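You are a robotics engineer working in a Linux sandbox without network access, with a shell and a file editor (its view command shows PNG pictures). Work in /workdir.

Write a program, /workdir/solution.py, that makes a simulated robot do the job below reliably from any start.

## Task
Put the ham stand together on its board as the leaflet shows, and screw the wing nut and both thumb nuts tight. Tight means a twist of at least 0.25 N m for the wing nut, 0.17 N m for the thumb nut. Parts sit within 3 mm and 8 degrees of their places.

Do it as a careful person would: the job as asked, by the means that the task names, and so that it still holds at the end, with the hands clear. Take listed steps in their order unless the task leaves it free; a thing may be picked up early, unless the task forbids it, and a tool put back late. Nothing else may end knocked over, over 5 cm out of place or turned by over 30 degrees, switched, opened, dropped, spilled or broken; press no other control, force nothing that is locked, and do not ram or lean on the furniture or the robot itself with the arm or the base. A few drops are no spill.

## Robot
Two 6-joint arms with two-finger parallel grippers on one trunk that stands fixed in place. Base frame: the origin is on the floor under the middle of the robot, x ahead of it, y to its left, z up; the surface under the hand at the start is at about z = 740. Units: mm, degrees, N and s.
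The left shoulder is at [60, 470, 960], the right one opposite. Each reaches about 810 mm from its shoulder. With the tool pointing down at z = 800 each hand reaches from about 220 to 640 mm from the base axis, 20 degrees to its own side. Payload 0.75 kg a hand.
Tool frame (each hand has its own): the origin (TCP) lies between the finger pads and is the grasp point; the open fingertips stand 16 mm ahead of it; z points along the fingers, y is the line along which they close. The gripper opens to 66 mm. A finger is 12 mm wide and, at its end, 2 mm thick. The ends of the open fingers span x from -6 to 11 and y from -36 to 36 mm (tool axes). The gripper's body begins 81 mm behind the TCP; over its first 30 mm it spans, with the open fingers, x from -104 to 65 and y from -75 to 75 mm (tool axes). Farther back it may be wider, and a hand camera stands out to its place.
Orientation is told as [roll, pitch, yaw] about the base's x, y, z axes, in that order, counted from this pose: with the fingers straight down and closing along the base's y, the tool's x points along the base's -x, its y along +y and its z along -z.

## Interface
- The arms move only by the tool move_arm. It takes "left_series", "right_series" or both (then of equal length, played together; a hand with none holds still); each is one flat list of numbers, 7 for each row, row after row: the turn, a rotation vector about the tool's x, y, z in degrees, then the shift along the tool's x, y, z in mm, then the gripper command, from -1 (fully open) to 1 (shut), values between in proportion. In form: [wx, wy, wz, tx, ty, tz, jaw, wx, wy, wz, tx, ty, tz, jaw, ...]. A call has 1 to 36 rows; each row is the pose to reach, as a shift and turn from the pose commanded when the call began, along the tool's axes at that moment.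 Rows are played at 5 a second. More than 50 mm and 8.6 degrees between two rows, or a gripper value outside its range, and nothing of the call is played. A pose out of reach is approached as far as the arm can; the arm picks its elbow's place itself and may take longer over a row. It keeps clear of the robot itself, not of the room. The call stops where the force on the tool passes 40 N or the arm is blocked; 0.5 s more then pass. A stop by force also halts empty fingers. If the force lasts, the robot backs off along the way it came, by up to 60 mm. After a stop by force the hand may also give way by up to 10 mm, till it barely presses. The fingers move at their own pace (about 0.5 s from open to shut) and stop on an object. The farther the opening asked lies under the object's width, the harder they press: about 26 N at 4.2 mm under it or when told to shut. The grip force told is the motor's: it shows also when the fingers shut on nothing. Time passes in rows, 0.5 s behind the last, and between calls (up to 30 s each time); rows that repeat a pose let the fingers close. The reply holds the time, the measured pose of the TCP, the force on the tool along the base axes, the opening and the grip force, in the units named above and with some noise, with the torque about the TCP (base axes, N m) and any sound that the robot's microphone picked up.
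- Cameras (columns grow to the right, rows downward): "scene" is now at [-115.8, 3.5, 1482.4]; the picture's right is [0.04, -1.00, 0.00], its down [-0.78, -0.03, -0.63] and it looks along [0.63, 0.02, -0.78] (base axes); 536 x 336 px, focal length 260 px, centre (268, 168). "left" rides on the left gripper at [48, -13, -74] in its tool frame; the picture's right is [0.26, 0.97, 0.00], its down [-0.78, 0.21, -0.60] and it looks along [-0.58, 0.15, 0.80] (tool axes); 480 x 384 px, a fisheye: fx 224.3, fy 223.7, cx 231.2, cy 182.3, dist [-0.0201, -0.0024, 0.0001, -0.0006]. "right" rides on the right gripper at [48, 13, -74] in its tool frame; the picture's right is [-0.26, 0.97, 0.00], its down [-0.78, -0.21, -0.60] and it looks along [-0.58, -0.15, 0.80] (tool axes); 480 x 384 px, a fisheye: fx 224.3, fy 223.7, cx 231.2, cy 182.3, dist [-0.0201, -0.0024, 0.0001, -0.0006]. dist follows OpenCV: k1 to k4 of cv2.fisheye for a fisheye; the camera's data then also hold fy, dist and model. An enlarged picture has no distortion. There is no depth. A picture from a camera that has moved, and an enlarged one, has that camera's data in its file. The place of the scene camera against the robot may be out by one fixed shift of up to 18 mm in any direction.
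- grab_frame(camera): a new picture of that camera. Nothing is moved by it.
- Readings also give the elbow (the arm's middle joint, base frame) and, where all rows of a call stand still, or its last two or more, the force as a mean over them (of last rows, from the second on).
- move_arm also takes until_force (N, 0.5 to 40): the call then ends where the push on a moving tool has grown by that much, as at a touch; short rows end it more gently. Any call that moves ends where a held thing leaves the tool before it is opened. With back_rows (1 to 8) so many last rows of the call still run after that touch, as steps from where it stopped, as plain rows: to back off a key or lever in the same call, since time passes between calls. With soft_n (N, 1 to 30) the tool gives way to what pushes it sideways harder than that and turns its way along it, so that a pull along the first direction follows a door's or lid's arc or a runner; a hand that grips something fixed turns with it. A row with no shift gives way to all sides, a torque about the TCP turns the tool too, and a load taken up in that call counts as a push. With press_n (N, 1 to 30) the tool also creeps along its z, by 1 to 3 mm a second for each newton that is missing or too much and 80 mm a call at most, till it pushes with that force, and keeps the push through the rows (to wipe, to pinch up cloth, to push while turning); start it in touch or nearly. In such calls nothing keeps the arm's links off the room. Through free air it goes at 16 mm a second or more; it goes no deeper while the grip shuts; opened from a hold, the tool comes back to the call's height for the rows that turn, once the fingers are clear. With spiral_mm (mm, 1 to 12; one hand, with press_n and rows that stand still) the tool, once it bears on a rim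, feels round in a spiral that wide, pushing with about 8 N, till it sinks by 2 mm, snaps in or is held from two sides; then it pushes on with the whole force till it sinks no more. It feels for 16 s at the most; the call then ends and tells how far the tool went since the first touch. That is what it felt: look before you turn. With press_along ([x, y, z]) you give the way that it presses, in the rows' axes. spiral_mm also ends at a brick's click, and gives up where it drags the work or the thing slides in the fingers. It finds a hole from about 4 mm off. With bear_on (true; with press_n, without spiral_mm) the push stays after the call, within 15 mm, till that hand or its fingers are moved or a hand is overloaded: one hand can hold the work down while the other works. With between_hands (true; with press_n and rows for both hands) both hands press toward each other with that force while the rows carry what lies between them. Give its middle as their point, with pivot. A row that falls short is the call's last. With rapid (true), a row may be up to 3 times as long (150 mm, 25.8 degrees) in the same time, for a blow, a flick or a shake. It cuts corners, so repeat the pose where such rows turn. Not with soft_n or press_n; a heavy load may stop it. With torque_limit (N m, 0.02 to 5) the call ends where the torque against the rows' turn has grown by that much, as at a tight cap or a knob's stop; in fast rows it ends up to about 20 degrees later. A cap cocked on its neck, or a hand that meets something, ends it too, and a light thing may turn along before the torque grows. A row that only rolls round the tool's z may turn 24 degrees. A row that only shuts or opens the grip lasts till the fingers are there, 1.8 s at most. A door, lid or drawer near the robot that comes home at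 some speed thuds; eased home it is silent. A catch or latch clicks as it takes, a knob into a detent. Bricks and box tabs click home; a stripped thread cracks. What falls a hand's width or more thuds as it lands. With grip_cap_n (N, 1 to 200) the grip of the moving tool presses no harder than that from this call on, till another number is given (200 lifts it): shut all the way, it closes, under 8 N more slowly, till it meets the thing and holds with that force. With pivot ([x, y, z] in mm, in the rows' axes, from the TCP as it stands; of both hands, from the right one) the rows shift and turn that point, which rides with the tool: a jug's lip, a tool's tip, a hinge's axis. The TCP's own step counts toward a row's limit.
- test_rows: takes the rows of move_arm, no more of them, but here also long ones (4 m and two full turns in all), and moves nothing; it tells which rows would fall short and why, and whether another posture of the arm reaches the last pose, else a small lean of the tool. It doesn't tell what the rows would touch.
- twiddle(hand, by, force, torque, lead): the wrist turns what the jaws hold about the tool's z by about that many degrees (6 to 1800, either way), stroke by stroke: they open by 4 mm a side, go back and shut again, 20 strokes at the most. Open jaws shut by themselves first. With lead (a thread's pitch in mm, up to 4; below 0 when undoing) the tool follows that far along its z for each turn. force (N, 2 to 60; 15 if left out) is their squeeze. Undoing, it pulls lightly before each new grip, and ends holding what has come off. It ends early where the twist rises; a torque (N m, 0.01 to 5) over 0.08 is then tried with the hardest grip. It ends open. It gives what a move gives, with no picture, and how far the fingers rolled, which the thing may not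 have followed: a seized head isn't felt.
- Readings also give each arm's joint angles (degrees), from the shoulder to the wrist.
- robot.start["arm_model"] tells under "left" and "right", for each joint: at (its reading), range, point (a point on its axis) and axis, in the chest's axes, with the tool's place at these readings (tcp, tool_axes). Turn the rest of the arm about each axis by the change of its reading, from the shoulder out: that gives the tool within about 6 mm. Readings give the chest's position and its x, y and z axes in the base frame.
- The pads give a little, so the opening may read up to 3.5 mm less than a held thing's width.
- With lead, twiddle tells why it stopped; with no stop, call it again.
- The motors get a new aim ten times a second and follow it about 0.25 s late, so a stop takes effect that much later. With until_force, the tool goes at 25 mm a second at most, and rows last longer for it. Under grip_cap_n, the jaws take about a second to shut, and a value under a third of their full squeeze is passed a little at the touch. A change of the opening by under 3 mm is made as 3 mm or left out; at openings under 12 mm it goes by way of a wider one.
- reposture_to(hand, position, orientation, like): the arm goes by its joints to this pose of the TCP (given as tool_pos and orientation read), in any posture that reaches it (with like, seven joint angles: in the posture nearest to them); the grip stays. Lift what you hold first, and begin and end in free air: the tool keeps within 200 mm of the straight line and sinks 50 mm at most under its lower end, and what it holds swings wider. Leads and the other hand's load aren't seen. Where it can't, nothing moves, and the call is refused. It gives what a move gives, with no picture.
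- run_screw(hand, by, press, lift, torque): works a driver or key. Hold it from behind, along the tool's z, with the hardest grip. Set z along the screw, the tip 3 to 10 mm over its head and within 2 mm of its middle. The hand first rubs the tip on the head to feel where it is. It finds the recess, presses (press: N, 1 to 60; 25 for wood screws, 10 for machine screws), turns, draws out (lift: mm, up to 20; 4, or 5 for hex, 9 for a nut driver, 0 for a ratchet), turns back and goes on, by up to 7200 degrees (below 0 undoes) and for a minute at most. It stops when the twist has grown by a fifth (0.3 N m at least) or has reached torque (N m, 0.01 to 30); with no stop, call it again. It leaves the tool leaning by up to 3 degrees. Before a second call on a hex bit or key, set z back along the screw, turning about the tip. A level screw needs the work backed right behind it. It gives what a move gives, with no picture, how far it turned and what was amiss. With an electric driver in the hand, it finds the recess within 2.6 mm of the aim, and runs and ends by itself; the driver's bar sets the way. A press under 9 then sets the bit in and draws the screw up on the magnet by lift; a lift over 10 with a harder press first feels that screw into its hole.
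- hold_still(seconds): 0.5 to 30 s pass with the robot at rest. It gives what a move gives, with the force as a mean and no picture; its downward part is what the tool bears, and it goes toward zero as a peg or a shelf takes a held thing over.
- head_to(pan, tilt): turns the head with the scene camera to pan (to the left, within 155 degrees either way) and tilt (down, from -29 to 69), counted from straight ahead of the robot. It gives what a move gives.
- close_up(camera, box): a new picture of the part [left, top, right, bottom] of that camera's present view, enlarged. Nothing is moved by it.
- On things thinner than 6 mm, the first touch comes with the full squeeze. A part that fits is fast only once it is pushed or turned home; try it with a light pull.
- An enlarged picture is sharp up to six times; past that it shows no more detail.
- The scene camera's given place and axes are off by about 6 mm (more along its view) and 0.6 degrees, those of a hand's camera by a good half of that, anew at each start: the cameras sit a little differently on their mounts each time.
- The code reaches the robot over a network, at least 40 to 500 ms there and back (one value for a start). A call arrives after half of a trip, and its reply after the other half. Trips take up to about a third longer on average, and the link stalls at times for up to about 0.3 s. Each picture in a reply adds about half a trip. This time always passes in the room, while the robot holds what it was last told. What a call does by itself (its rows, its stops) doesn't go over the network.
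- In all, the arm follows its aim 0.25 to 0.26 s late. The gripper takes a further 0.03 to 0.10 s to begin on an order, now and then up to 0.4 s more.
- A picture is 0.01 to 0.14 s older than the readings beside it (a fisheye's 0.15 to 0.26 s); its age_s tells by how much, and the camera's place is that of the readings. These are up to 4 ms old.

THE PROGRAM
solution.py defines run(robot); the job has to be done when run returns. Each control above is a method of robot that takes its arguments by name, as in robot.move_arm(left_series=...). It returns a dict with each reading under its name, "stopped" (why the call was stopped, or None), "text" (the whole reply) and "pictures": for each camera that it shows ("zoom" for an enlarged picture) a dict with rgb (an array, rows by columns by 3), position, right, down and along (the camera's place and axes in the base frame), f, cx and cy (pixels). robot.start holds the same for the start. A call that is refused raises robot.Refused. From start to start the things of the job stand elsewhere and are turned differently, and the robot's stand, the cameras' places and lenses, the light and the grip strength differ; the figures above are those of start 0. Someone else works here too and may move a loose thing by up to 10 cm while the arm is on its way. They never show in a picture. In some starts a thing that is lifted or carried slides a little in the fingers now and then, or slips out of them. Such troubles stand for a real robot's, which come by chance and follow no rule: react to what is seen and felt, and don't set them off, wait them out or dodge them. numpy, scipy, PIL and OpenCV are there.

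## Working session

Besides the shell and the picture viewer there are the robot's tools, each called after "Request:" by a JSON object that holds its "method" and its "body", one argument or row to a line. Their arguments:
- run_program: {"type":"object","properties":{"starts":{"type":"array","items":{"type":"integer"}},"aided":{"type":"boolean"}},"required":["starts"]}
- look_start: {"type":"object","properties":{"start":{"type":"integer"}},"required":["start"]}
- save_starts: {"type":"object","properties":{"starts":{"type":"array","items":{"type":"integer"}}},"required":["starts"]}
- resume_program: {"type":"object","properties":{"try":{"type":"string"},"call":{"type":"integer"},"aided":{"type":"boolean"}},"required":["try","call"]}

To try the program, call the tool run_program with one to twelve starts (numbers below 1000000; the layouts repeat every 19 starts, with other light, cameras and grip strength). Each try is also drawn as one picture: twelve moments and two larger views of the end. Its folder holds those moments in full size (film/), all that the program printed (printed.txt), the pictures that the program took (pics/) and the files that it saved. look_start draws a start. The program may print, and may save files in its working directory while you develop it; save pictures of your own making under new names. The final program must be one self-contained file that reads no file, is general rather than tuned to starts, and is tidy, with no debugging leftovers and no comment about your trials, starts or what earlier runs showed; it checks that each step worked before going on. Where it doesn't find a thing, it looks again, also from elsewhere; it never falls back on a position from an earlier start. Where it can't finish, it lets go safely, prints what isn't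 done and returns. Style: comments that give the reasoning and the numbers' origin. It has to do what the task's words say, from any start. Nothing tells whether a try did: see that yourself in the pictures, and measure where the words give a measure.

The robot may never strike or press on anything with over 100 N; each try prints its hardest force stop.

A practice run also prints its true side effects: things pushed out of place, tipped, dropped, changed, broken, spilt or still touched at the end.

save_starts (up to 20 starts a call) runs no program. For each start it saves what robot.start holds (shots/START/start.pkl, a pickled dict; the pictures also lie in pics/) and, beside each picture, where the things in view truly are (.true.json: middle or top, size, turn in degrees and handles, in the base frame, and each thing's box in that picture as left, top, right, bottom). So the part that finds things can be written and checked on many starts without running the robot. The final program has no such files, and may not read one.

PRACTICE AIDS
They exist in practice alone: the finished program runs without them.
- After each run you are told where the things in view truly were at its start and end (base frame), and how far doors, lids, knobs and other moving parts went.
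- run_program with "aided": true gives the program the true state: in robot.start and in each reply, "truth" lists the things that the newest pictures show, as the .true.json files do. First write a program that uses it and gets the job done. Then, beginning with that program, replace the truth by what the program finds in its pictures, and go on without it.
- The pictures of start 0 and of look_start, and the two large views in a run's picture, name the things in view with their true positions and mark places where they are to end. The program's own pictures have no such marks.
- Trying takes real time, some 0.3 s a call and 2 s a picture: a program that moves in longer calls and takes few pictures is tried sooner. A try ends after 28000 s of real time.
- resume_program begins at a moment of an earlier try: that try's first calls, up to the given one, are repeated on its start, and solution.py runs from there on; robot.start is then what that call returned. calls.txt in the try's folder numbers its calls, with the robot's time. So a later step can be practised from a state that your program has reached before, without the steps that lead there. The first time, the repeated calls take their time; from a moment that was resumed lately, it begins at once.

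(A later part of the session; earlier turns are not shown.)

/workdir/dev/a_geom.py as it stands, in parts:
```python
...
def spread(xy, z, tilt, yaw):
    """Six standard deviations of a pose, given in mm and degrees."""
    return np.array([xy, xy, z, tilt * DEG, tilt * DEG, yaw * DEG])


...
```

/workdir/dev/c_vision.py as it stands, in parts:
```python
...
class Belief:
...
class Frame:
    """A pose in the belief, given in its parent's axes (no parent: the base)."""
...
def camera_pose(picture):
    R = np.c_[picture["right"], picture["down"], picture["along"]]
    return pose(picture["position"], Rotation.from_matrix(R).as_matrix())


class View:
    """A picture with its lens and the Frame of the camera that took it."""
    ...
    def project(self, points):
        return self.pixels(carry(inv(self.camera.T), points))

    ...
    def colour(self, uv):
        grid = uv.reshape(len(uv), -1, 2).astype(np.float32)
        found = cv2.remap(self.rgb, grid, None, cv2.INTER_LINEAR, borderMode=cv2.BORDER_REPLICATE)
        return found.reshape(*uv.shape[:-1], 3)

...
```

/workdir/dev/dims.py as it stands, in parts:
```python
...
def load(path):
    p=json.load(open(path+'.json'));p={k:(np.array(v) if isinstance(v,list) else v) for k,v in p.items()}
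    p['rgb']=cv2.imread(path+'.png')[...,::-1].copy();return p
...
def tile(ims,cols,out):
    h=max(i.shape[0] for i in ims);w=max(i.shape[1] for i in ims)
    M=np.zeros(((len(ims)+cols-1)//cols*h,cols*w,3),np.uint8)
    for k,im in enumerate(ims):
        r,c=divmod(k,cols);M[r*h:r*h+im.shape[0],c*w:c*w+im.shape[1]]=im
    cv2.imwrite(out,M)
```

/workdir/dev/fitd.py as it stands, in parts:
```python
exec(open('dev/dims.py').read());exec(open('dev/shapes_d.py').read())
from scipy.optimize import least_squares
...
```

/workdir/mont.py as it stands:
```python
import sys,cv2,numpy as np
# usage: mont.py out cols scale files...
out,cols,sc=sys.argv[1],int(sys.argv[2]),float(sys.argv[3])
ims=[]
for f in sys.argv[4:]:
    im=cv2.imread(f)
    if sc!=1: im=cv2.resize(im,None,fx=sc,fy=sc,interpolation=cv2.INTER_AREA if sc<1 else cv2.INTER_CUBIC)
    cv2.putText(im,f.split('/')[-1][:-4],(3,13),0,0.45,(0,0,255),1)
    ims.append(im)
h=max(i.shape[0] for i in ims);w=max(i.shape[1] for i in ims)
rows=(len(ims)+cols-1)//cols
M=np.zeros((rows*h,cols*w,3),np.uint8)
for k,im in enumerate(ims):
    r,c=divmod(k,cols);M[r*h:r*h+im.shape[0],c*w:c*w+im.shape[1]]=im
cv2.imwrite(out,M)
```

View /tmp/m.png

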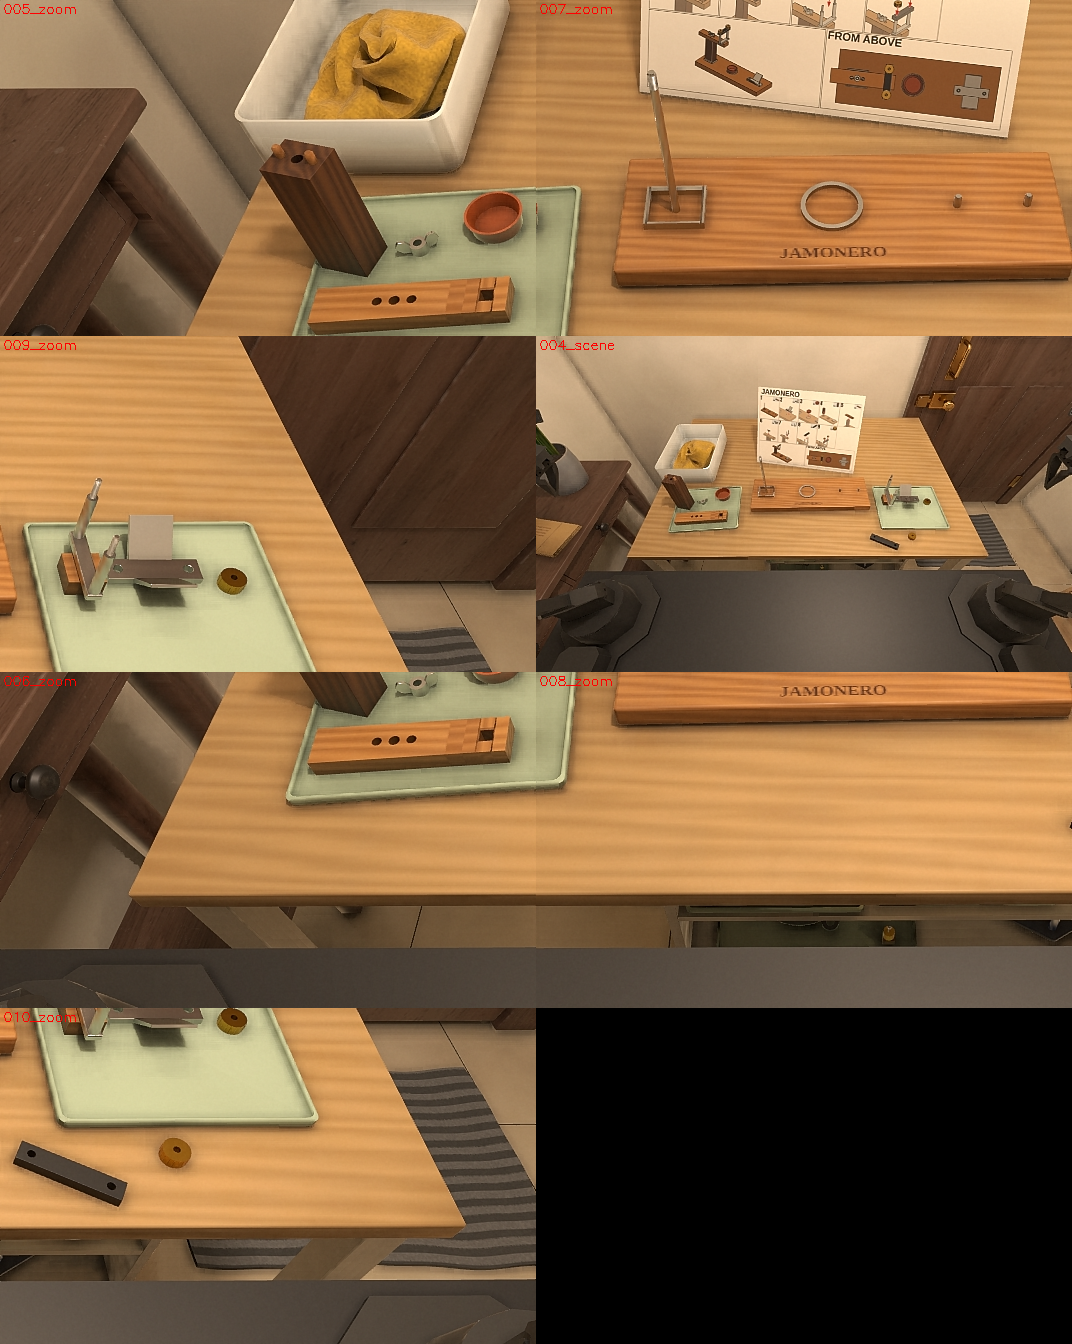

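Request:
{"method": "run_program", "body": {
  "starts": [29,30,31,32,33,34,35,36,37],
  "aided": true
}}

```text
start 29: the program ran to its end; ended at 7 s after 11 calls; force stops 0; side effects: none; picture: runs/011_start29/film.png
truly, at the start (base frame, mm): ham stand board middle [455.0, -22.0, 844.0], turned -91.0 degrees; hip cradle middle [453.0, -430.0, 765.0], turned -90.0 degrees; drip dish middle [463.0, 285.0, 756.0], turned -90.0 degrees; dark upright middle [468.0, 430.0, 822.0], turned -90.0 degrees; stand arm middle [368.0, 370.0, 756.0], turned -90.0 degrees; hoof yoke middle [443.0, -305.0, 800.0], turned -90.0 degrees; clamp bar middle [274.0, -290.0, 746.0], turned 52.0 degrees; wing nut middle [426.0, 364.0, 756.0], turned -46.0 degrees; thumb nut middle [532.0, -428.0, 746.0], turned -129.0 degrees; thumb nut middle [374.0, -448.0, 752.0], turned -108.0 degrees; yoke tray middle [418.0, -380.0, 753.0], turned -90.0 degrees; ham stand leaflet middle [702.0, -17.0, 873.0], turned -96.0 degrees
truly, at the end (base frame, mm): ham stand board middle [455.0, -22.0, 844.0], turned -91.0 degrees; hip cradle middle [453.0, -430.0, 765.0], turned -90.0 degrees; drip dish middle [463.0, 285.0, 756.0], turned -90.0 degrees; dark upright middle [468.0, 430.0, 822.0], turned -90.0 degrees; stand arm middle [368.0, 370.0, 756.0], turned -90.0 degrees; hoof yoke middle [443.0, -305.0, 800.0], turned -90.0 degrees; clamp bar middle [274.0, -290.0, 746.0], turned 52.0 degrees; wing nut middle [426.0, 364.0, 756.0], turned -46.0 degrees; thumb nut middle [532.0, -428.0, 746.0], turned -129.0 degrees; thumb nut middle [374.0, -448.0, 752.0], turned -108.0 degrees; bundle of envelopes middle [260.0, 850.0, 807.0], turned 80.0 degrees; yoke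 tray middle [418.0, -380.0, 753.0], turned -90.0 degrees; upright tray middle [418.0, 360.0, 746.0], turned -90.0 degrees; coin middle [50.0, 848.0, 809.0], turned 80.0 degrees
256.1 [-1.1730e+02 -1.0000e-01  1.4806e+03] [ 55.6445951  114.02561386] [473.12558562 238.90688881]

start 30: the program ran to its end; ended at 10 s after 11 calls; force stops 0; side effects: none; picture: runs/011_start30/film.png
truly, at the start (base frame, mm): ham stand board middle [459.0, -3.0, 844.0], turned -93.0 degrees; hip cradle middle [471.0, -415.0, 765.0], turned -127.0 degrees; drip dish middle [463.0, 285.0, 756.0], turned -90.0 degrees; dark upright middle [468.0, 430.0, 822.0], turned -90.0 degrees; stand arm middle [368.0, 370.0, 756.0], turned -90.0 degrees; hoof yoke middle [443.0, -305.0, 800.0], turned -90.0 degrees; clamp bar middle [362.0, -353.0, 752.0], turned -72.0 degrees; wing nut middle [410.0, 424.0, 756.0], turned 92.0 degrees; thumb nut middle [274.0, -258.0, 746.0], turned -158.0 degrees; thumb nut middle [356.0, -470.0, 752.0], turned -90.0 degrees; yoke tray middle [418.0, -380.0, 753.0], turned -90.0 degrees; upright tray middle [418.0, 360.0, 746.0], turned -90.0 degrees; ham stand leaflet middle [714.0, -15.0, 873.0], turned -90.0 degrees
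truly, at the end (base frame, mm): ham stand board middle [459.0, -3.0, 844.0], turned -93.0 degrees; hip cradle middle [471.0, -415.0, 765.0], turned -127.0 degrees; drip dish middle [463.0, 285.0, 756.0], turned -90.0 degrees; dark upright middle [468.0, 430.0, 822.0], turned -90.0 degrees; stand arm middle [368.0, 370.0, 756.0], turned -90.0 degrees; hoof yoke middle [443.0, -305.0, 800.0], turned -90.0 degrees; clamp bar middle [362.0, -353.0, 752.0], turned -72.0 degrees; wing nut middle [410.0, 424.0, 756.0], turned 92.0 degrees; thumb nut middle [274.0, -258.0, 746.0], turned -158.0 degrees; thumb nut middle [356.0, -470.0, 752.0], turned -90.0 degrees; bundle of envelopes middle [260.0, 850.0, 807.0], turned 80.0 degrees; yoke tray middle [418.0, -380.0, 753.0], turned -90.0 degrees; upright tray middle [418.0, 360.0, 746.0], turned -90.0 degrees
234.1 [-1.1710e+02  1.0000e-01  1.4808e+03] [ 74.13940316 119.20520435] [455.99671091 233.37410648]

start 31: the program ran to its end; ended at 8 s after 11 calls; force stops 0; side effects: none; picture: runs/011_start31/film.png
truly, at the start (base frame, mm): ham stand board middle [416.0, 83.0, 844.0], turned -90.0 degrees; hip cradle middle [409.0, -306.0, 765.0], turned -139.0 degrees; drip dish middle [413.0, 385.0, 756.0], turned -90.0 degrees; dark upright middle [425.0, 519.0, 822.0], turned 3.0 degrees; stand arm middle [318.0, 470.0, 756.0], turned -90.0 degrees; hoof yoke middle [411.0, -214.0, 800.0], turned -95.0 degrees; clamp bar middle [239.0, -242.0, 746.0], turned -90.0 degrees; wing nut middle [482.0, 417.0, 752.0], turned -26.0 degrees; thumb nut middle [311.0, -246.0, 752.0], turned 169.0 degrees; thumb nut middle [310.0, -371.0, 752.0], turned -95.0 degrees; upright tray middle [368.0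, 460.0, 746.0], turned -90.0 degrees; yoke tray middle [379.0, -287.0, 753.0], turned -95.0 degrees; ham stand leaflet middle [650.0, 87.0, 873.0], turned -97.0 degrees
truly, at the end (base frame, mm): ham stand board middle [416.0, 83.0, 844.0], turned -90.0 degrees; hip cradle middle [409.0, -306.0, 765.0], turned -139.0 degrees; drip dish middle [413.0, 385.0, 756.0], turned -90.0 degrees; dark upright middle [425.0, 519.0, 822.0], turned 3.0 degrees; stand arm middle [318.0, 470.0, 756.0], turned -90.0 degrees; hoof yoke middle [411.0, -214.0, 800.0], turned -95.0 degrees; clamp bar middle [239.0, -242.0, 746.0], turned -90.0 degrees; wing nut middle [482.0, 417.0, 752.0], turned -26.0 degrees; thumb nut middle [311.0, -246.0, 752.0], turned 169.0 degrees; thumb nut middle [310.0, -371.0, 752.0], turned -95.0 degrees; upright tray middle [368.0, 460.0, 746.0], turned -90.0 degrees
221.6 [-1.1710e+02  2.0000e-01  1.4807e+03] [ 84.73197785 121.49850147] [446.15770963 229.84385386]

start 32: the program ran to its end; ended at 8 s after 11 calls; force stops 0; side effects: none; picture: runs/011_start32/film.png
truly, at the start (base frame, mm): ham stand board middle [463.0, -48.0, 844.0], turned -90.0 degrees; hip cradle middle [466.0, -448.0, 765.0], turned 13.0 degrees; drip dish middle [463.0, 235.0, 756.0], turned -90.0 degrees; dark upright middle [468.0, 380.0, 822.0], turned -90.0 degrees; stand arm middle [375.0, 300.0, 756.0], turned 89.0 degrees; hoof yoke middle [449.0, -357.0, 800.0], turned -91.0 degrees; clamp bar middle [364.0, -427.0, 752.0], turned -63.0 degrees; thumb nut middle [275.0, -298.0, 746.0], turned 142.0 degrees; thumb nut middle [360.0, -520.0, 752.0], turned -91.0 degrees; yoke tray middle [423.0, -431.0, 753.0], turned -91.0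 degrees; ham stand leaflet middle [738.0, -121.0, 873.0], turned -86.0 degrees; upright tray middle [418.0, 310.0, 746.0], turned -90.0 degrees
truly, at the end (base frame, mm): ham stand board middle [463.0, -48.0, 844.0], turned -90.0 degrees; hip cradle middle [466.0, -448.0, 765.0], turned 13.0 degrees; drip dish middle [463.0, 235.0, 756.0], turned -90.0 degrees; dark upright middle [468.0, 380.0, 822.0], turned -90.0 degrees; stand arm middle [375.0, 300.0, 756.0], turned 89.0 degrees; hoof yoke middle [449.0, -357.0, 800.0], turned -91.0 degrees; clamp bar middle [364.0, -427.0, 752.0], turned -63.0 degrees; wing nut middle [446.0, 291.0, 756.0], turned -165.0 degrees; thumb nut middle [275.0, -298.0, 746.0], turned 142.0 degrees; thumb nut middle [360.0, -520.0, 752.0], turned -91.0 degrees; bundle of envelopes middle [260.0, 800.0, 807.0], turned 80.0 degrees; yoke tray middle [423.0, -431.0, 753.0], turned -91.0 degrees; snake plant middle [490.0, 830.0, 1050.0], turned 0.0 degrees; coin middle [50.0, 798.0, 809.0], turned 80.0 degrees; trinket dish middle [50.0, 820.0, 812.0], turned 0.0 degrees
236.7 [-1.1710e+02  1.0000e-01  1.4808e+03] [ 72.28546981 118.34325856] [458.28338859 234.13347907]

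start 33: the program ran to its end; ended at 12 s after 11 calls; force stops 0; side effects: none; picture: runs/011_start33/film.png
truly, at the start (base frame, mm): ham stand board middle [433.0, -58.0, 844.0], turned 78.0 degrees; hip cradle middle [556.0, -454.0, 759.0], turned -80.0 degrees; drip dish middle [463.0, 235.0, 756.0], turned -90.0 degrees; dark upright middle [447.0, 394.0, 822.0], turned -146.0 degrees; stand arm middle [368.0, 320.0, 756.0], turned -90.0 degrees; hoof yoke middle [427.0, -351.0, 800.0], turned -91.0 degrees; clamp bar middle [334.0, -375.0, 752.0], turned -91.0 degrees; wing nut middle [468.0, 305.0, 756.0], turned -90.0 degrees; thumb nut middle [391.0, -485.0, 752.0], turned 35.0 degrees; thumb nut middle [339.0, -515.0, 752.0], turned -91.0 degrees; upright tray middle [418.0, 310.0, 746.0], turned -90.0 degrees; yoke tray middle [402.0, -426.0, 753.0], turned -91.0 degrees
truly, at the end (base frame, mm): ham stand board middle [433.0, -58.0, 844.0], turned 78.0 degrees; hip cradle middle [556.0, -454.0, 759.0], turned -80.0 degrees; drip dish middle [463.0, 235.0, 756.0], turned -90.0 degrees; dark upright middle [447.0, 394.0, 822.0], turned -146.0 degrees; stand arm middle [368.0, 320.0, 756.0], turned -90.0 degrees; hoof yoke middle [427.0, -351.0, 800.0], turned -91.0 degrees; clamp bar middle [334.0, -375.0, 752.0], turned -91.0 degrees; wing nut middle [468.0, 305.0, 756.0], turned -90.0 degrees; thumb nut middle [391.0, -485.0, 752.0], turned 35.0 degrees; thumb nut middle [339.0, -515.0, 752.0], turned -91.0 degrees; bundle of envelopes middle [260.0, 800.0, 807.0], turned 80.0 degrees; yoke tray middle [402.0, -426.0, 753.0], turned -91.0 degrees; coin middle [50.0, 798.0, 809.0], turned 80.0 degrees; snake plant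 middle [490.0, 830.0, 1050.0], turned 0.0 degrees; trinket dish middle [50.0, 820.0, 812.0], turned 0.0 degrees; right hall console drawer middle [346.0, 770.0, 712.0], slid to 0.0 (shut 0.0, open 125.0)
truly, parts that move: right hall console drawer slides from 0 (shut) to 125 (open) mm: 0 at the start, 0 to 0 on the way, 0 at the end
247.8 [-1.1720e+02 -1.0000e-01  1.4807e+03] [ 62.49356498 115.98186947] [466.50983467 236.82327226]

start 34: the program ran to its end; ended at 9 s after 11 calls; force stops 0; side effects: none; picture: runs/011_start34/film.png
truly, at the start (base frame, mm): ham stand board middle [504.0, 35.0, 844.0], turned -95.0 degrees; hip cradle middle [515.0, -353.0, 765.0], turned -57.0 degrees; drip dish middle [504.0, 337.0, 756.0], turned -88.0 degrees; dark upright middle [504.0, 482.0, 822.0], turned -88.0 degrees; stand arm middle [406.0, 419.0, 756.0], turned -88.0 degrees; hoof yoke middle [493.0, -255.0, 800.0], turned -90.0 degrees; clamp bar middle [326.0, -335.0, 746.0], turned -77.0 degrees; wing nut middle [493.0, 409.0, 756.0], turned -34.0 degrees; thumb nut middle [388.0, -228.0, 752.0], turned -148.0 degrees; thumb nut middle [459.0, -464.0, 746.0], turned -175.0 degrees; upright tray middle [456.0, 411.0, 746.0], turned -88.0 degrees; yoke tray middle [468.0, -330.0, 753.0], turned -90.0 degrees
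truly, at the end (base frame, mm): ham stand board middle [504.0, 35.0, 844.0], turned -95.0 degrees; hip cradle middle [515.0, -353.0, 765.0], turned -57.0 degrees; drip dish middle [504.0, 337.0, 756.0], turned -88.0 degrees; dark upright middle [504.0, 482.0, 822.0], turned -88.0 degrees; stand arm middle [406.0, 419.0, 756.0], turned -88.0 degrees; hoof yoke middle [493.0, -255.0, 800.0], turned -90.0 degrees; clamp bar middle [326.0, -335.0, 746.0], turned -77.0 degrees; wing nut middle [493.0, 409.0, 756.0], turned -34.0 degrees; thumb nut middle [388.0, -228.0, 752.0], turned -148.0 degrees; thumb nut middle [459.0, -464.0, 746.0], turned -175.0 degrees; upright tray middle [456.0, 411.0, 746.0], turned -88.0 degrees
269.4 [-1.1730e+02  1.0000e-01  1.4805e+03] [ 45.31823325 110.6802354 ] [484.42480818 242.40808553]

start 35: the program ran to its end; ended at 14 s after 11 calls; force stops 0; side effects: none; picture: runs/011_start35/film.png
truly, at the start (base frame, mm): ham stand board middle [511.0, -8.0, 844.0], turned -87.0 degrees; hip cradle middle [501.0, -427.0, 765.0], turned -89.0 degrees; drip dish middle [500.0, 352.0, 756.0], turned -21.0 degrees; dark upright middle [518.0, 430.0, 822.0], turned -90.0 degrees; stand arm middle [418.0, 370.0, 756.0], turned -90.0 degrees; hoof yoke middle [489.0, -302.0, 800.0], turned -89.0 degrees; clamp bar middle [316.0, -266.0, 746.0], turned -108.0 degrees; wing nut middle [583.0, 388.0, 750.0], turned -84.0 degrees; thumb nut middle [527.0, -344.0, 752.0], turned -115.0 degrees; thumb nut middle [405.0, -469.0, 752.0], turned -89.0 degrees; yoke tray middle [466.0, -378.0, 753.0], turned -89.0 degrees
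truly, at the end (base frame, mm): ham stand board middle [511.0, -8.0, 844.0], turned -87.0 degrees; hip cradle middle [501.0, -427.0, 765.0], turned -89.0 degrees; drip dish middle [500.0, 352.0, 756.0], turned -21.0 degrees; dark upright middle [518.0, 430.0, 822.0], turned -90.0 degrees; stand arm middle [418.0, 370.0, 756.0], turned -90.0 degrees; hoof yoke middle [489.0, -302.0, 800.0], turned -89.0 degrees; clamp bar middle [316.0, -266.0, 746.0], turned -108.0 degrees; wing nut middle [583.0, 388.0, 750.0], turned -84.0 degrees; thumb nut middle [405.0, -469.0, 752.0], turned -89.0 degrees; bundle of envelopes middle [310.0, 850.0, 807.0], turned 80.0 degrees; coin middle [100.0, 848.0, 809.0], turned 80.0 degrees; trinket dish middle [100.0, 870.0, 812.0], turned 0.0 degrees
250.4 [-1.1730e+02 -1.0000e-01  1.4806e+03] [ 60.60085909 115.10511149] [468.78220052 237.10188555]

start 36: the program ran to its end; ended at 8 s after 11 calls; force stops 0; side effects: none; picture: runs/011_start36/film.png
truly, at the start (base frame, mm): ham stand board middle [472.0, -66.0, 844.0], turned -92.0 degrees; hip cradle middle [422.0, -443.0, 765.0], turned 2.0 degrees; drip dish middle [423.0, 229.0, 756.0], turned -93.0 degrees; dark upright middle [439.0, 357.0, 822.0], turned -173.0 degrees; stand arm middle [332.0, 318.0, 756.0], turned -93.0 degrees; hoof yoke middle [443.0, -355.0, 800.0], turned -90.0 degrees; clamp bar middle [275.0, -381.0, 746.0], turned -84.0 degrees; wing nut middle [431.0, 298.0, 756.0], turned -93.0 degrees; thumb nut middle [549.0, -376.0, 746.0], turned -22.0 degrees; thumb nut middle [450.0, -533.0, 752.0], turned -116.0 degrees; yoke tray middle [418.0, -430.0, 753.0], turned -90.0 degrees; upright tray middle [382.0, 306.0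, 746.0], turned -93.0 degrees; ham stand leaflet middle [699.0, -60.0, 873.0], turned -88.0 degrees
truly, at the end (base frame, mm): ham stand board middle [472.0, -66.0, 844.0], turned -92.0 degrees; hip cradle middle [422.0, -443.0, 765.0], turned 2.0 degrees; drip dish middle [423.0, 229.0, 756.0], turned -93.0 degrees; dark upright middle [439.0, 357.0, 822.0], turned -173.0 degrees; stand arm middle [332.0, 318.0, 756.0], turned -93.0 degrees; hoof yoke middle [443.0, -355.0, 800.0], turned -90.0 degrees; clamp bar middle [275.0, -381.0, 746.0], turned -84.0 degrees; wing nut middle [431.0, 298.0, 756.0], turned -93.0 degrees; thumb nut middle [549.0, -376.0, 746.0], turned -22.0 degrees; thumb nut middle [450.0, -533.0, 752.0], turned -116.0 degrees; bundle of envelopes middle [260.0, 800.0, 807.0], turned 80.0 degrees; yoke tray middle [418.0, -430.0, 753.0], turned -90.0 degrees; snake plant middle [490.0, 830.0, 1050.0], turned 0.0 degrees; coin middle [50.0, 798.0, 809.0], turned 80.0 degrees; trinket dish middle [50.0, 820.0, 812.0], turned 0.0 degrees; right hall console drawer middle [346.0, 770.0, 712.0], slid to 0.0 (shut 0.0, open 125.0)
truly, parts that move: right hall console drawer slides from 0 (shut) to 125 (open) mm: 0 at the start, 0 to 0 on the way, 0 at the end
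232.5 [-1.1740e+02 -1.0000e-01  1.4806e+03] [ 75.32401181 118.78739694] [454.23136006 232.11514873]

start 37: the program ran to its end; ended at 11 s after 11 calls; force stops 0; side effects: none; picture: runs/011_start37/film.png
truly, at the start (base frame, mm): ham stand board middle [413.0, 86.0, 844.0], turned -95.0 degrees; hip cradle middle [398.0, -319.0, 765.0], turned 80.0 degrees; drip dish middle [390.0, 375.0, 756.0], turned -157.0 degrees; dark upright middle [394.0, 537.0, 822.0], turned 86.0 degrees; stand arm middle [318.0, 470.0, 756.0], turned -90.0 degrees; hoof yoke middle [387.0, -226.0, 800.0], turned -95.0 degrees; clamp bar middle [292.0, -242.0, 752.0], turned -95.0 degrees; wing nut middle [454.0, 415.0, 756.0], turned 103.0 degrees; thumb nut middle [270.0, -324.0, 752.0], turned 161.0 degrees; thumb nut middle [285.0, -382.0, 752.0], turned -95.0 degrees; yoke tray middle [355.0, -298.0, 753.0], turned -95.0 degrees; ham stand leaflet middle [684.0, 14.0, 873.0], turned -78.0 degrees; upright tray middle [368.0, 460.0, 746.0], turned -90.0 degrees
truly, at the end (base frame, mm): ham stand board middle [413.0, 86.0, 844.0], turned -95.0 degrees; hip cradle middle [398.0, -319.0, 765.0], turned 80.0 degrees; drip dish middle [390.0, 375.0, 756.0], turned -157.0 degrees; dark upright middle [394.0, 537.0, 822.0], turned 86.0 degrees; stand arm middle [318.0, 470.0, 756.0], turned -90.0 degrees; hoof yoke middle [387.0, -226.0, 800.0], turned -95.0 degrees; clamp bar middle [292.0, -242.0, 752.0], turned -95.0 degrees; thumb nut middle [270.0, -324.0, 752.0], turned 161.0 degrees; thumb nut middle [285.0, -382.0, 752.0], turned -95.0 degrees; upright tray middle [368.0, 460.0, 746.0], turned -90.0 degrees
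206.1 [-117.2   -0.  1480.7] [ 97.30364327 124.67178945] [433.36209559 225.0782239 ]
```

```bash
cd /workdir
cat > dev/surv.py <<'E'
import glob
def survey_data(n):
    return pickle.load(open(glob.glob(f'runs/01[01]_start{n}/log.pkl')[0],'rb'))
def stitch(pics):
    f=min(p['f'] for p in pics)
    lo=np.min([[-p['cx']/p['f'],-p['cy']/p['f']] for p in pics],0)
    hi=np.max([[(p['rgb'].shape[1]-p['cx'])/p['f'],(p['rgb'].shape[0]-p['cy'])/p['f']] for p in pics],0)
    size=((hi-lo)*f).astype(int);rgb=np.zeros((size[1],size[0],3),np.uint8)
    for p in pics:
        k=f/p['f'];M=np.array([[k,0,-lo[0]*f-k*(p['cx']-.5)-.5],[0,k,-lo[1]*f-k*(p['cy']-.5)-.5]])
        cv2.warpAffine(p['rgb'],M,tuple(size),rgb,cv2.INTER_LINEAR,cv2.BORDER_TRANSPARENT)
    return dict(pics[0],rgb=rgb,f=f,cx=-lo[0]*f,cy=-lo[1]*f)
E
cat > /tmp/t.py <<'E'
exec(open('dev/dims.py').read());exec(open('dev/surv.py').read())
ims=[]
for n in range(19,38):
    pics,truth,*_=survey_data(n)
    if n==19:
        for p in pics: print({k:v for k,v in p.items() if k!='rgb'})
        print(truth)
    b=Belief();P=stitch(pics[1:]);v=View(P,Frame(b,camera_pose(P),spread(1,1,1,1)))
    X,Y=np.mgrid[760:150:-3,680:-680:-3]
    im=v.colour(v.project(np.dstack([X,Y,0*X+740.])))
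    im=im.astype(np.uint8)[...,::-1].copy();cv2.putText(im,str(n%19),(3,15),0,.5,(0,0,255));ims.append(im)
tile(ims,3,'/tmp/m.png')
E
python3 /tmp/t.py
```

```text
{'position': array([-117.2,   -0.1, 1480.7]), 'right': array([-0., -1.,  0.]), 'down': array([-0.79,  0.  , -0.62]), 'along': array([ 0.62, -0.  , -0.79]), 'f': 251.3, 'cx': 268.0, 'cy': 168.0, 'age_s': 0.027}
{'position': array([-117.2,   -0.1, 1480.7]), 'right': array([-0., -1.,  0.]), 'down': array([-0.79,  0.  , -0.62]), 'along': array([ 0.62, -0.  , -0.79]), 'f': 955.3, 'cx': 802.1, 'cy': 253.5, 'age_s': 0.023}
{'position': array([-117.2,   -0.1, 1480.7]), 'right': array([-0., -1.,  0.]), 'down': array([-0.79,  0.  , -0.62]), 'along': array([ 0.62, -0.  , -0.79]), 'f': 955.3, 'cx': 802.1, 'cy': 21.6, 'age_s': 0.03}
{'position': array([-117.2,   -0.1, 1480.7]), 'right': array([-0., -1.,  0.]), 'down': array([-0.79,  0.  , -0.62]), 'along': array([ 0.62, -0.  , -0.79]), 'f': 962.2, 'cx': 283.3, 'cy': 254.1, 'age_s': 0.034}
{'position': array([-117.2,   -0.1, 1480.7]), 'right': array([-0., -1.,  0.]), 'down': array([-0.79,  0.  , -0.62]), 'along': array([ 0.62, -0.  , -0.79]), 'f': 962.2, 'cx': 283.3, 'cy': 20.6, 'age_s': 0.017}
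{'position': array([-117.2,   -0.1, 1480.7]), 'right': array([-0., -1.,  0.]), 'down': array([-0.79,  0.  , -0.62]), 'along': array([ 0.62, -0.  , -0.79]), 'f': 955.3, 'cx': -235.7, 'cy': 253.5, 'age_s': 0.034}
{'position': array([-117.2,   -0.1, 1480.7]), 'right': array([-0., -1.,  0.]), 'down': array([-0.79,  0.  , -0.62]), 'along': array([ 0.62, -0.  , -0.79]), 'f': 955.3, 'cx': -235.7, 'cy': 21.6, 'age_s': 0.03}
[{'name': 'ham stand board', 'centre': [524.0, -22.0, 844.0], 'size': [440.0, 150.0, 208.0], 'yaw': -89.0, 'tilt': 0, 'foot_top_z': [740.0, 948.0]}, {'name': 'hip cradle', 'centre': [501.0, -389.0, 765.0], 'size': [94.0, 94.0, 39.0], 'yaw': -91.0, 'tilt': 0, 'foot_top_z': [746.0, 784.0]}, {'name': 'drip dish', 'centre': [522.0, 312.0, 756.0], 'size': [58.0, 58.0, 20.0], 'yaw': 92.0, 'tilt': 0, 'foot_top_z': [746.0, 766.0]}, {'name': 'dark upright', 'centre': [481.0, 446.0, 822.0], 'size': [50.0, 40.0, 152.0], 'yaw': 76.0, 'tilt': 0, 'foot_top_z': [746.0, 898.0]}, {'name': 'stand arm', 'centre': [414.0, 368.0, 756.0], 'size': [180.0, 40.0, 20.0], 'yaw': -86.0, 'tilt': 0, 'foot_top_z': [746.0, 766.0]}, {'name': 'hoof yoke', 'centre': [493.0, -315.0, 800.0], 'size': [16.0, 84.0, 104.0], 'yaw': -90.0, 'tilt': 0, 'foot_top_z': [748.0, 852.0]}, {'name': 'clamp bar', 'centre': [318.0, -270.0, 746.0], 'size': [96.0, 20.0, 12.0], 'yaw': -117.0, 'tilt': 0, 'foot_top_z': [740.0, 752.0]}, {'name': 'wing nut', 'centre': [489.0, 383.0, 756.0], 'size': [41.0, 17.0, 20.0], 'yaw': 114.0, 'tilt': 0, 'foot_top_z': [746.0, 766.0]}, {'name': 'thumb nut', 'centre': [338.0, -369.0, 746.0], 'size': [25.0, 25.0, 12.0], 'yaw': 136.0, 'tilt': 0, 'foot_top_z': [740.0, 752.0]}, {'name': 'thumb nut', 'centre': [486.0, -464.0, 752.0], 'size': [25.0, 25.0, 12.0], 'yaw': -86.0, 'tilt': 0, 'foot_top_z':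 [746.0, 758.0]}, {'name': 'bundle of envelopes', 'centre': [310.0, 850.0, 807.0], 'size': [224.0, 114.0, 14.0], 'yaw': 80.0, 'tilt': 0, 'foot_top_z': [800.0, 814.0]}, {'name': 'yoke tray', 'centre': [468.0, -390.0, 753.0], 'size': [240.0, 200.0, 26.0], 'yaw': -90.0, 'tilt': 0, 'foot_top_z': [740.0, 766.0]}]
```

View /tmp/m.png

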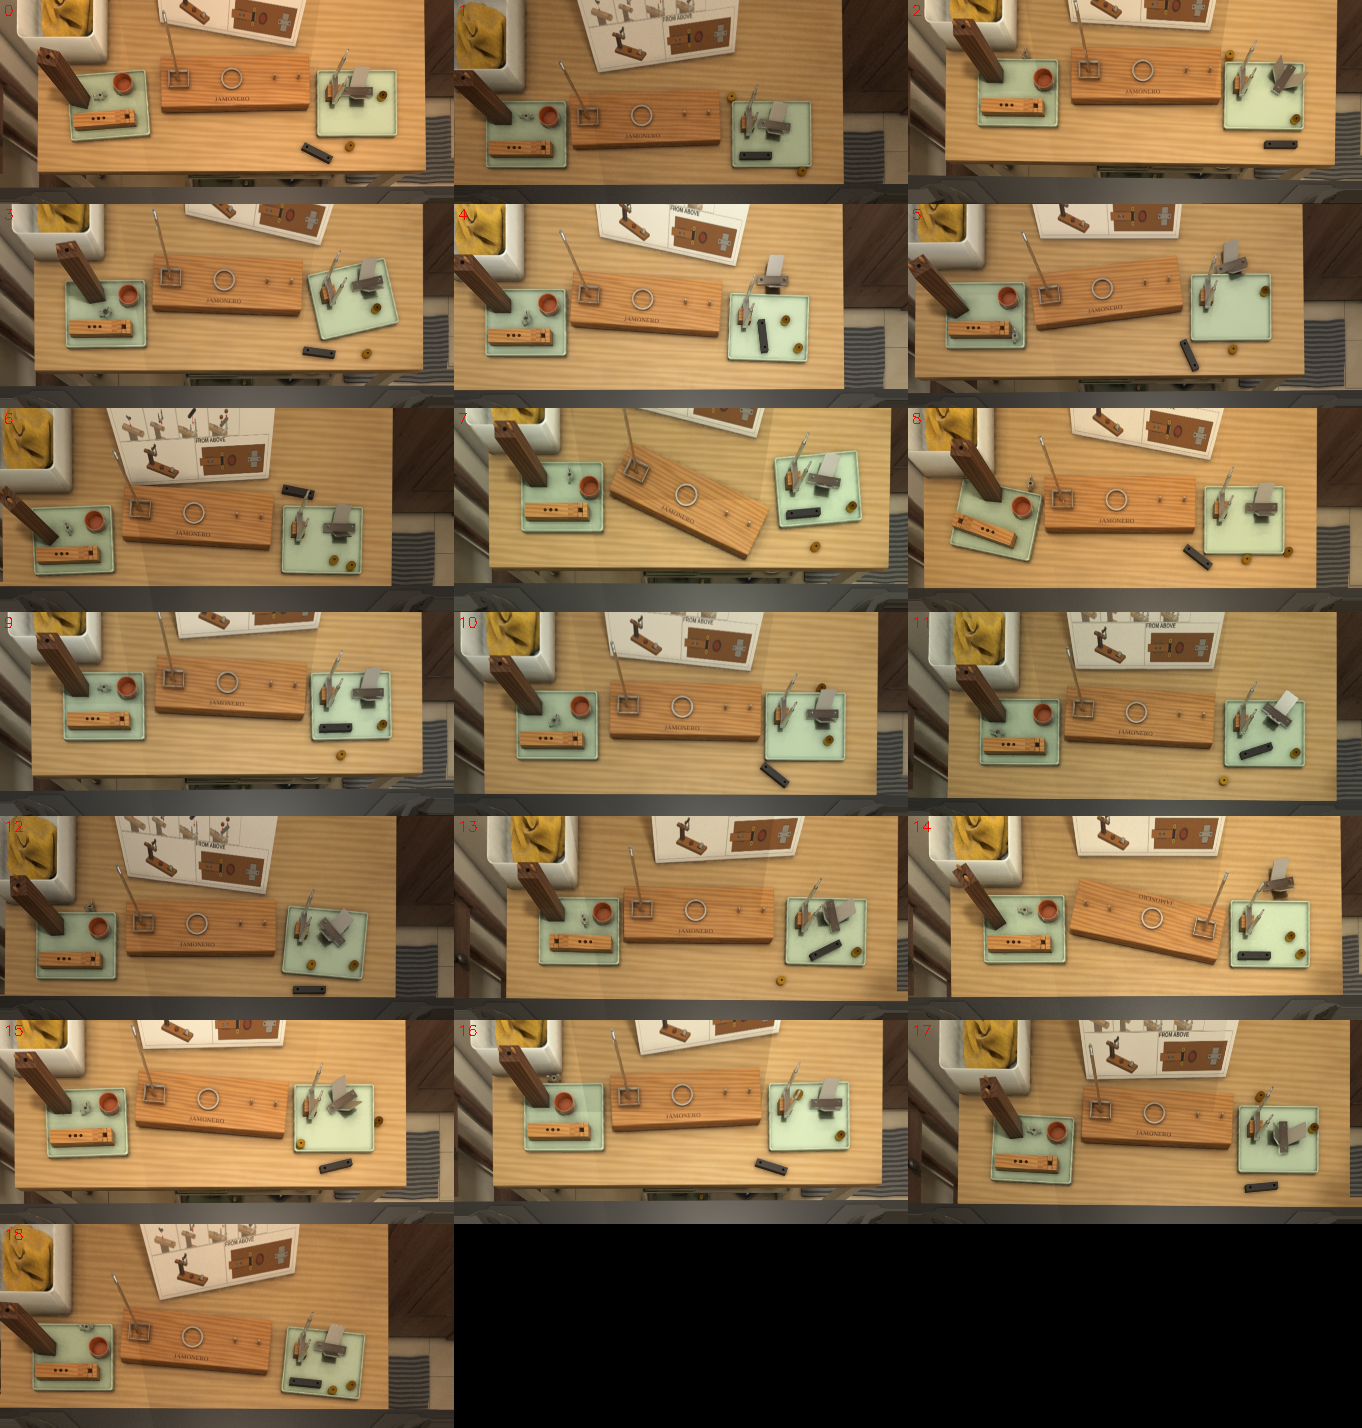

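```bash
cd /workdir; cat > /tmp/t.py <<'E'
exec(open('dev/dims.py').read())
log,am=pickle.load(open('runs/007_start1/log.pkl','rb'))
for i,l in enumerate(log[:14]):
    print(i,[type(x).__name__ if not isinstance(x,(str,int,float)) else x for x in l] if isinstance(l,(tuple,list)) else l.keys())
E
python3 /tmp/t.py; ls runs/007_start1/pics | grep zoom.png | head -20; cat runs/007_start1/solution.py | tail -30
```

```text
0 dict_keys(['side', 'pics'])
1 dict_keys(['side', 'r', 'pics', 'cmd'])
2 dict_keys(['side', 'r', 'pics', 'cmd'])
3 dict_keys(['side', 'r', 'pics', 'cmd'])
4 dict_keys(['side', 'r', 'pics', 'cmd'])
5 dict_keys(['side', 'r', 'pics', 'cmd'])
6 dict_keys(['side', 'r', 'pics', 'cmd'])
7 dict_keys(['side', 'r', 'pics', 'cmd'])
8 dict_keys(['side', 'r', 'pics', 'cmd'])
9 dict_keys(['side', 'r', 'pics', 'cmd'])
10 dict_keys(['side', 'r', 'pics', 'cmd'])
11 dict_keys(['side', 'r', 'pics', 'cmd'])
12 dict_keys(['side', 'r', 'pics', 'cmd'])
13 dict_keys(['side', 'r', 'pics', 'cmd'])
006_zoom.png
007_zoom.png
008_zoom.png
012_zoom.png
016_zoom.png
019_zoom.png
020_zoom.png
023_zoom.png
030_zoom.png
034_zoom.png
037_zoom.png
038_zoom.png
041_zoom.png
        log.append(e)
    L.go([300,380,1080],ori([0,0,0]));Rr.go([300,-380,1080],ori([0,0,0]))
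    robot.head_to(pan=0,tilt=55)
    sp=robot.grab_frame(camera='scene')['pictures']['scene']
    def cu(P,w):
        u,v=proj(sp,P)
        return robot.close_up(camera='scene',box=[int(u-w),int(v-w*.62),int(u+w),int(v+w*.62)])['pictures']['zoom']
    log.append(dict(side='scene',pics=[sp,cu([407,220,820],45),cu([407,0,770],45),cu([407,100,800],80)]))
    for A in (L,Rr):
        sg=1 if A is L else -1
        A.go([300,60*sg,950],ori([0,25,0]))
        for jaw in (-1,-0.2,0.7):
            A.jaw=jaw;A.go(A.p,hold=3)
            pic(A,[[140,70,340,270]])
        A.jaw=-1
        cu(A.p+[0,0,90],60)
        A.go(A.p,ori([0,25,90*sg]));cu(A.p+[0,0,90],60)
        A.go(A.p,ori([0,0,0]))
        A.go([300,380*sg,1080],ori([0,0,0]))
    rng=np.random.default_rng(0)
    for A in (L,Rr):
        sg=1 if A is L else -1
        A.go([320,100*sg,1000],ori([0,0,0]))
        for k in range(14):
            p=np.array([rng.uniform(260,400),rng.uniform(0,150) if A is L else rng.uniform(-120,30),rng.uniform(900,1000)])
            az=-sg*rng.uniform(-20,90);lean=rng.uniform(-15,35)
            A.go(p,ori([rng.uniform(-10,10),-lean,az]))
            pic(A)
        A.go([300,380*sg,1080],ori([0,0,0]))
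    pickle.dump((log,robot.start['arm_model']),open('log.pkl','wb'))
```

```bash
cd /workdir; cat dev/t3.py | head -30; cat dev/t4.py | head -30
```

```text
exec(open('dev/fitd.py').read())
B=flat(407,99,740,-88*DEG)
D.update(b_top=204,b_fx=30,b_fy=25,b_fw=2.5,b_ri=25.2)
items=[scene([6,7],board,B,'007_start1'),scene([18,19],board,flat(524,-22,740,-89*DEG),'004_start0'),hand([45,46,48],board,B,'left'),hand([51,52],board,B,'left'),hand([25],board,B,'right'),hand([13],board,B,'right'),hand([12],board,B,'left','007_start1')]
ims=fit_dims(items,'b_t b_rod b_ring b_pin b_pd b_fx b_fy b_fh b_fw b_ro b_ri b_rh b_ph b_pr b_pt b_rr b_top b_tt'.split(),4)
ims=[cv2.resize(i,None,fx=.7,fy=.7,interpolation=cv2.INTER_AREA) for i in ims]
tile([ims[i] for i in (0,4,5,6,7,8,9,10)],4,'pics/m.png')
exec(open('dev/fitd.py').read())
out=[]
def go(items,keys):
    ims=fit_dims(items,keys.split(),4);out.extend(cv2.resize(i,None,fx=.6,fy=.6,interpolation=cv2.INTER_AREA) for i in ims)
T=flat(392,-288,746,81*DEG)
go([hand([4],cradle,T,'right'),hand([9],cradle,T,'right'),scene([17],cradle,flat(501,-389,746,-91*DEG),'004_start0')],'c_y c_t c_hole c_hx c_wx c_y1 c_z1 c_y2 c_z2 c_z0')
T=flat(393,-205,748,-90*DEG)
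go([hand([5],yoke,T,'right'),hand([10],yoke,T,'right'),hand([13],yoke,T,'right'),scene([17],yoke,flat(493,-315,748,-90*DEG),'004_start0')],'y_z1 y_x y_p y_pr y_sh y_sr y_tt y_top')
go([hand([17],bar,flat(300,-230,746,-90*DEG),'right')],'k_hx k_r')
go([hand([20],nut,flat(255,-372,740),'right')],'n_hole')
go([hand([31],upright,flat(418,530,746,-90*DEG),'left'),scene([16],upright,flat(480,446,746,76*DEG),'004_start0')],'u_h u_hole u_dx u_dr u_dt')
go([hand([35,36],arm,flat(318,470,746,-90*DEG),'left'),scene([16],arm,flat(414,368,746,-86*DEG),'004_start0')],'a_hx a_dx a_r0 a_r1 a_sx a_sw a_sl')
go([hand([41],dish,flat(413,385,746),'left'),scene([16],dish,flat(522,312,746),'004_start0')],'d_ri d_rb')
go([hand([40],wing,flat(418,455,746,-90*DEG),'left'),scene([16],wing,flat(489,383,746,114*DEG),'004_start0')],'w_rt w_h w_hole')
tile(out,5,'pics/m2.png')
```

```bash
cd /workdir; python3 mont.py /tmp/m.png 3 1 runs/007_start1/pics/0{12,16,19,20,23}_zoom.png runs/005_start1/pics/0{40,36,13,20}_zoom.png
```

```text
(no output)
```

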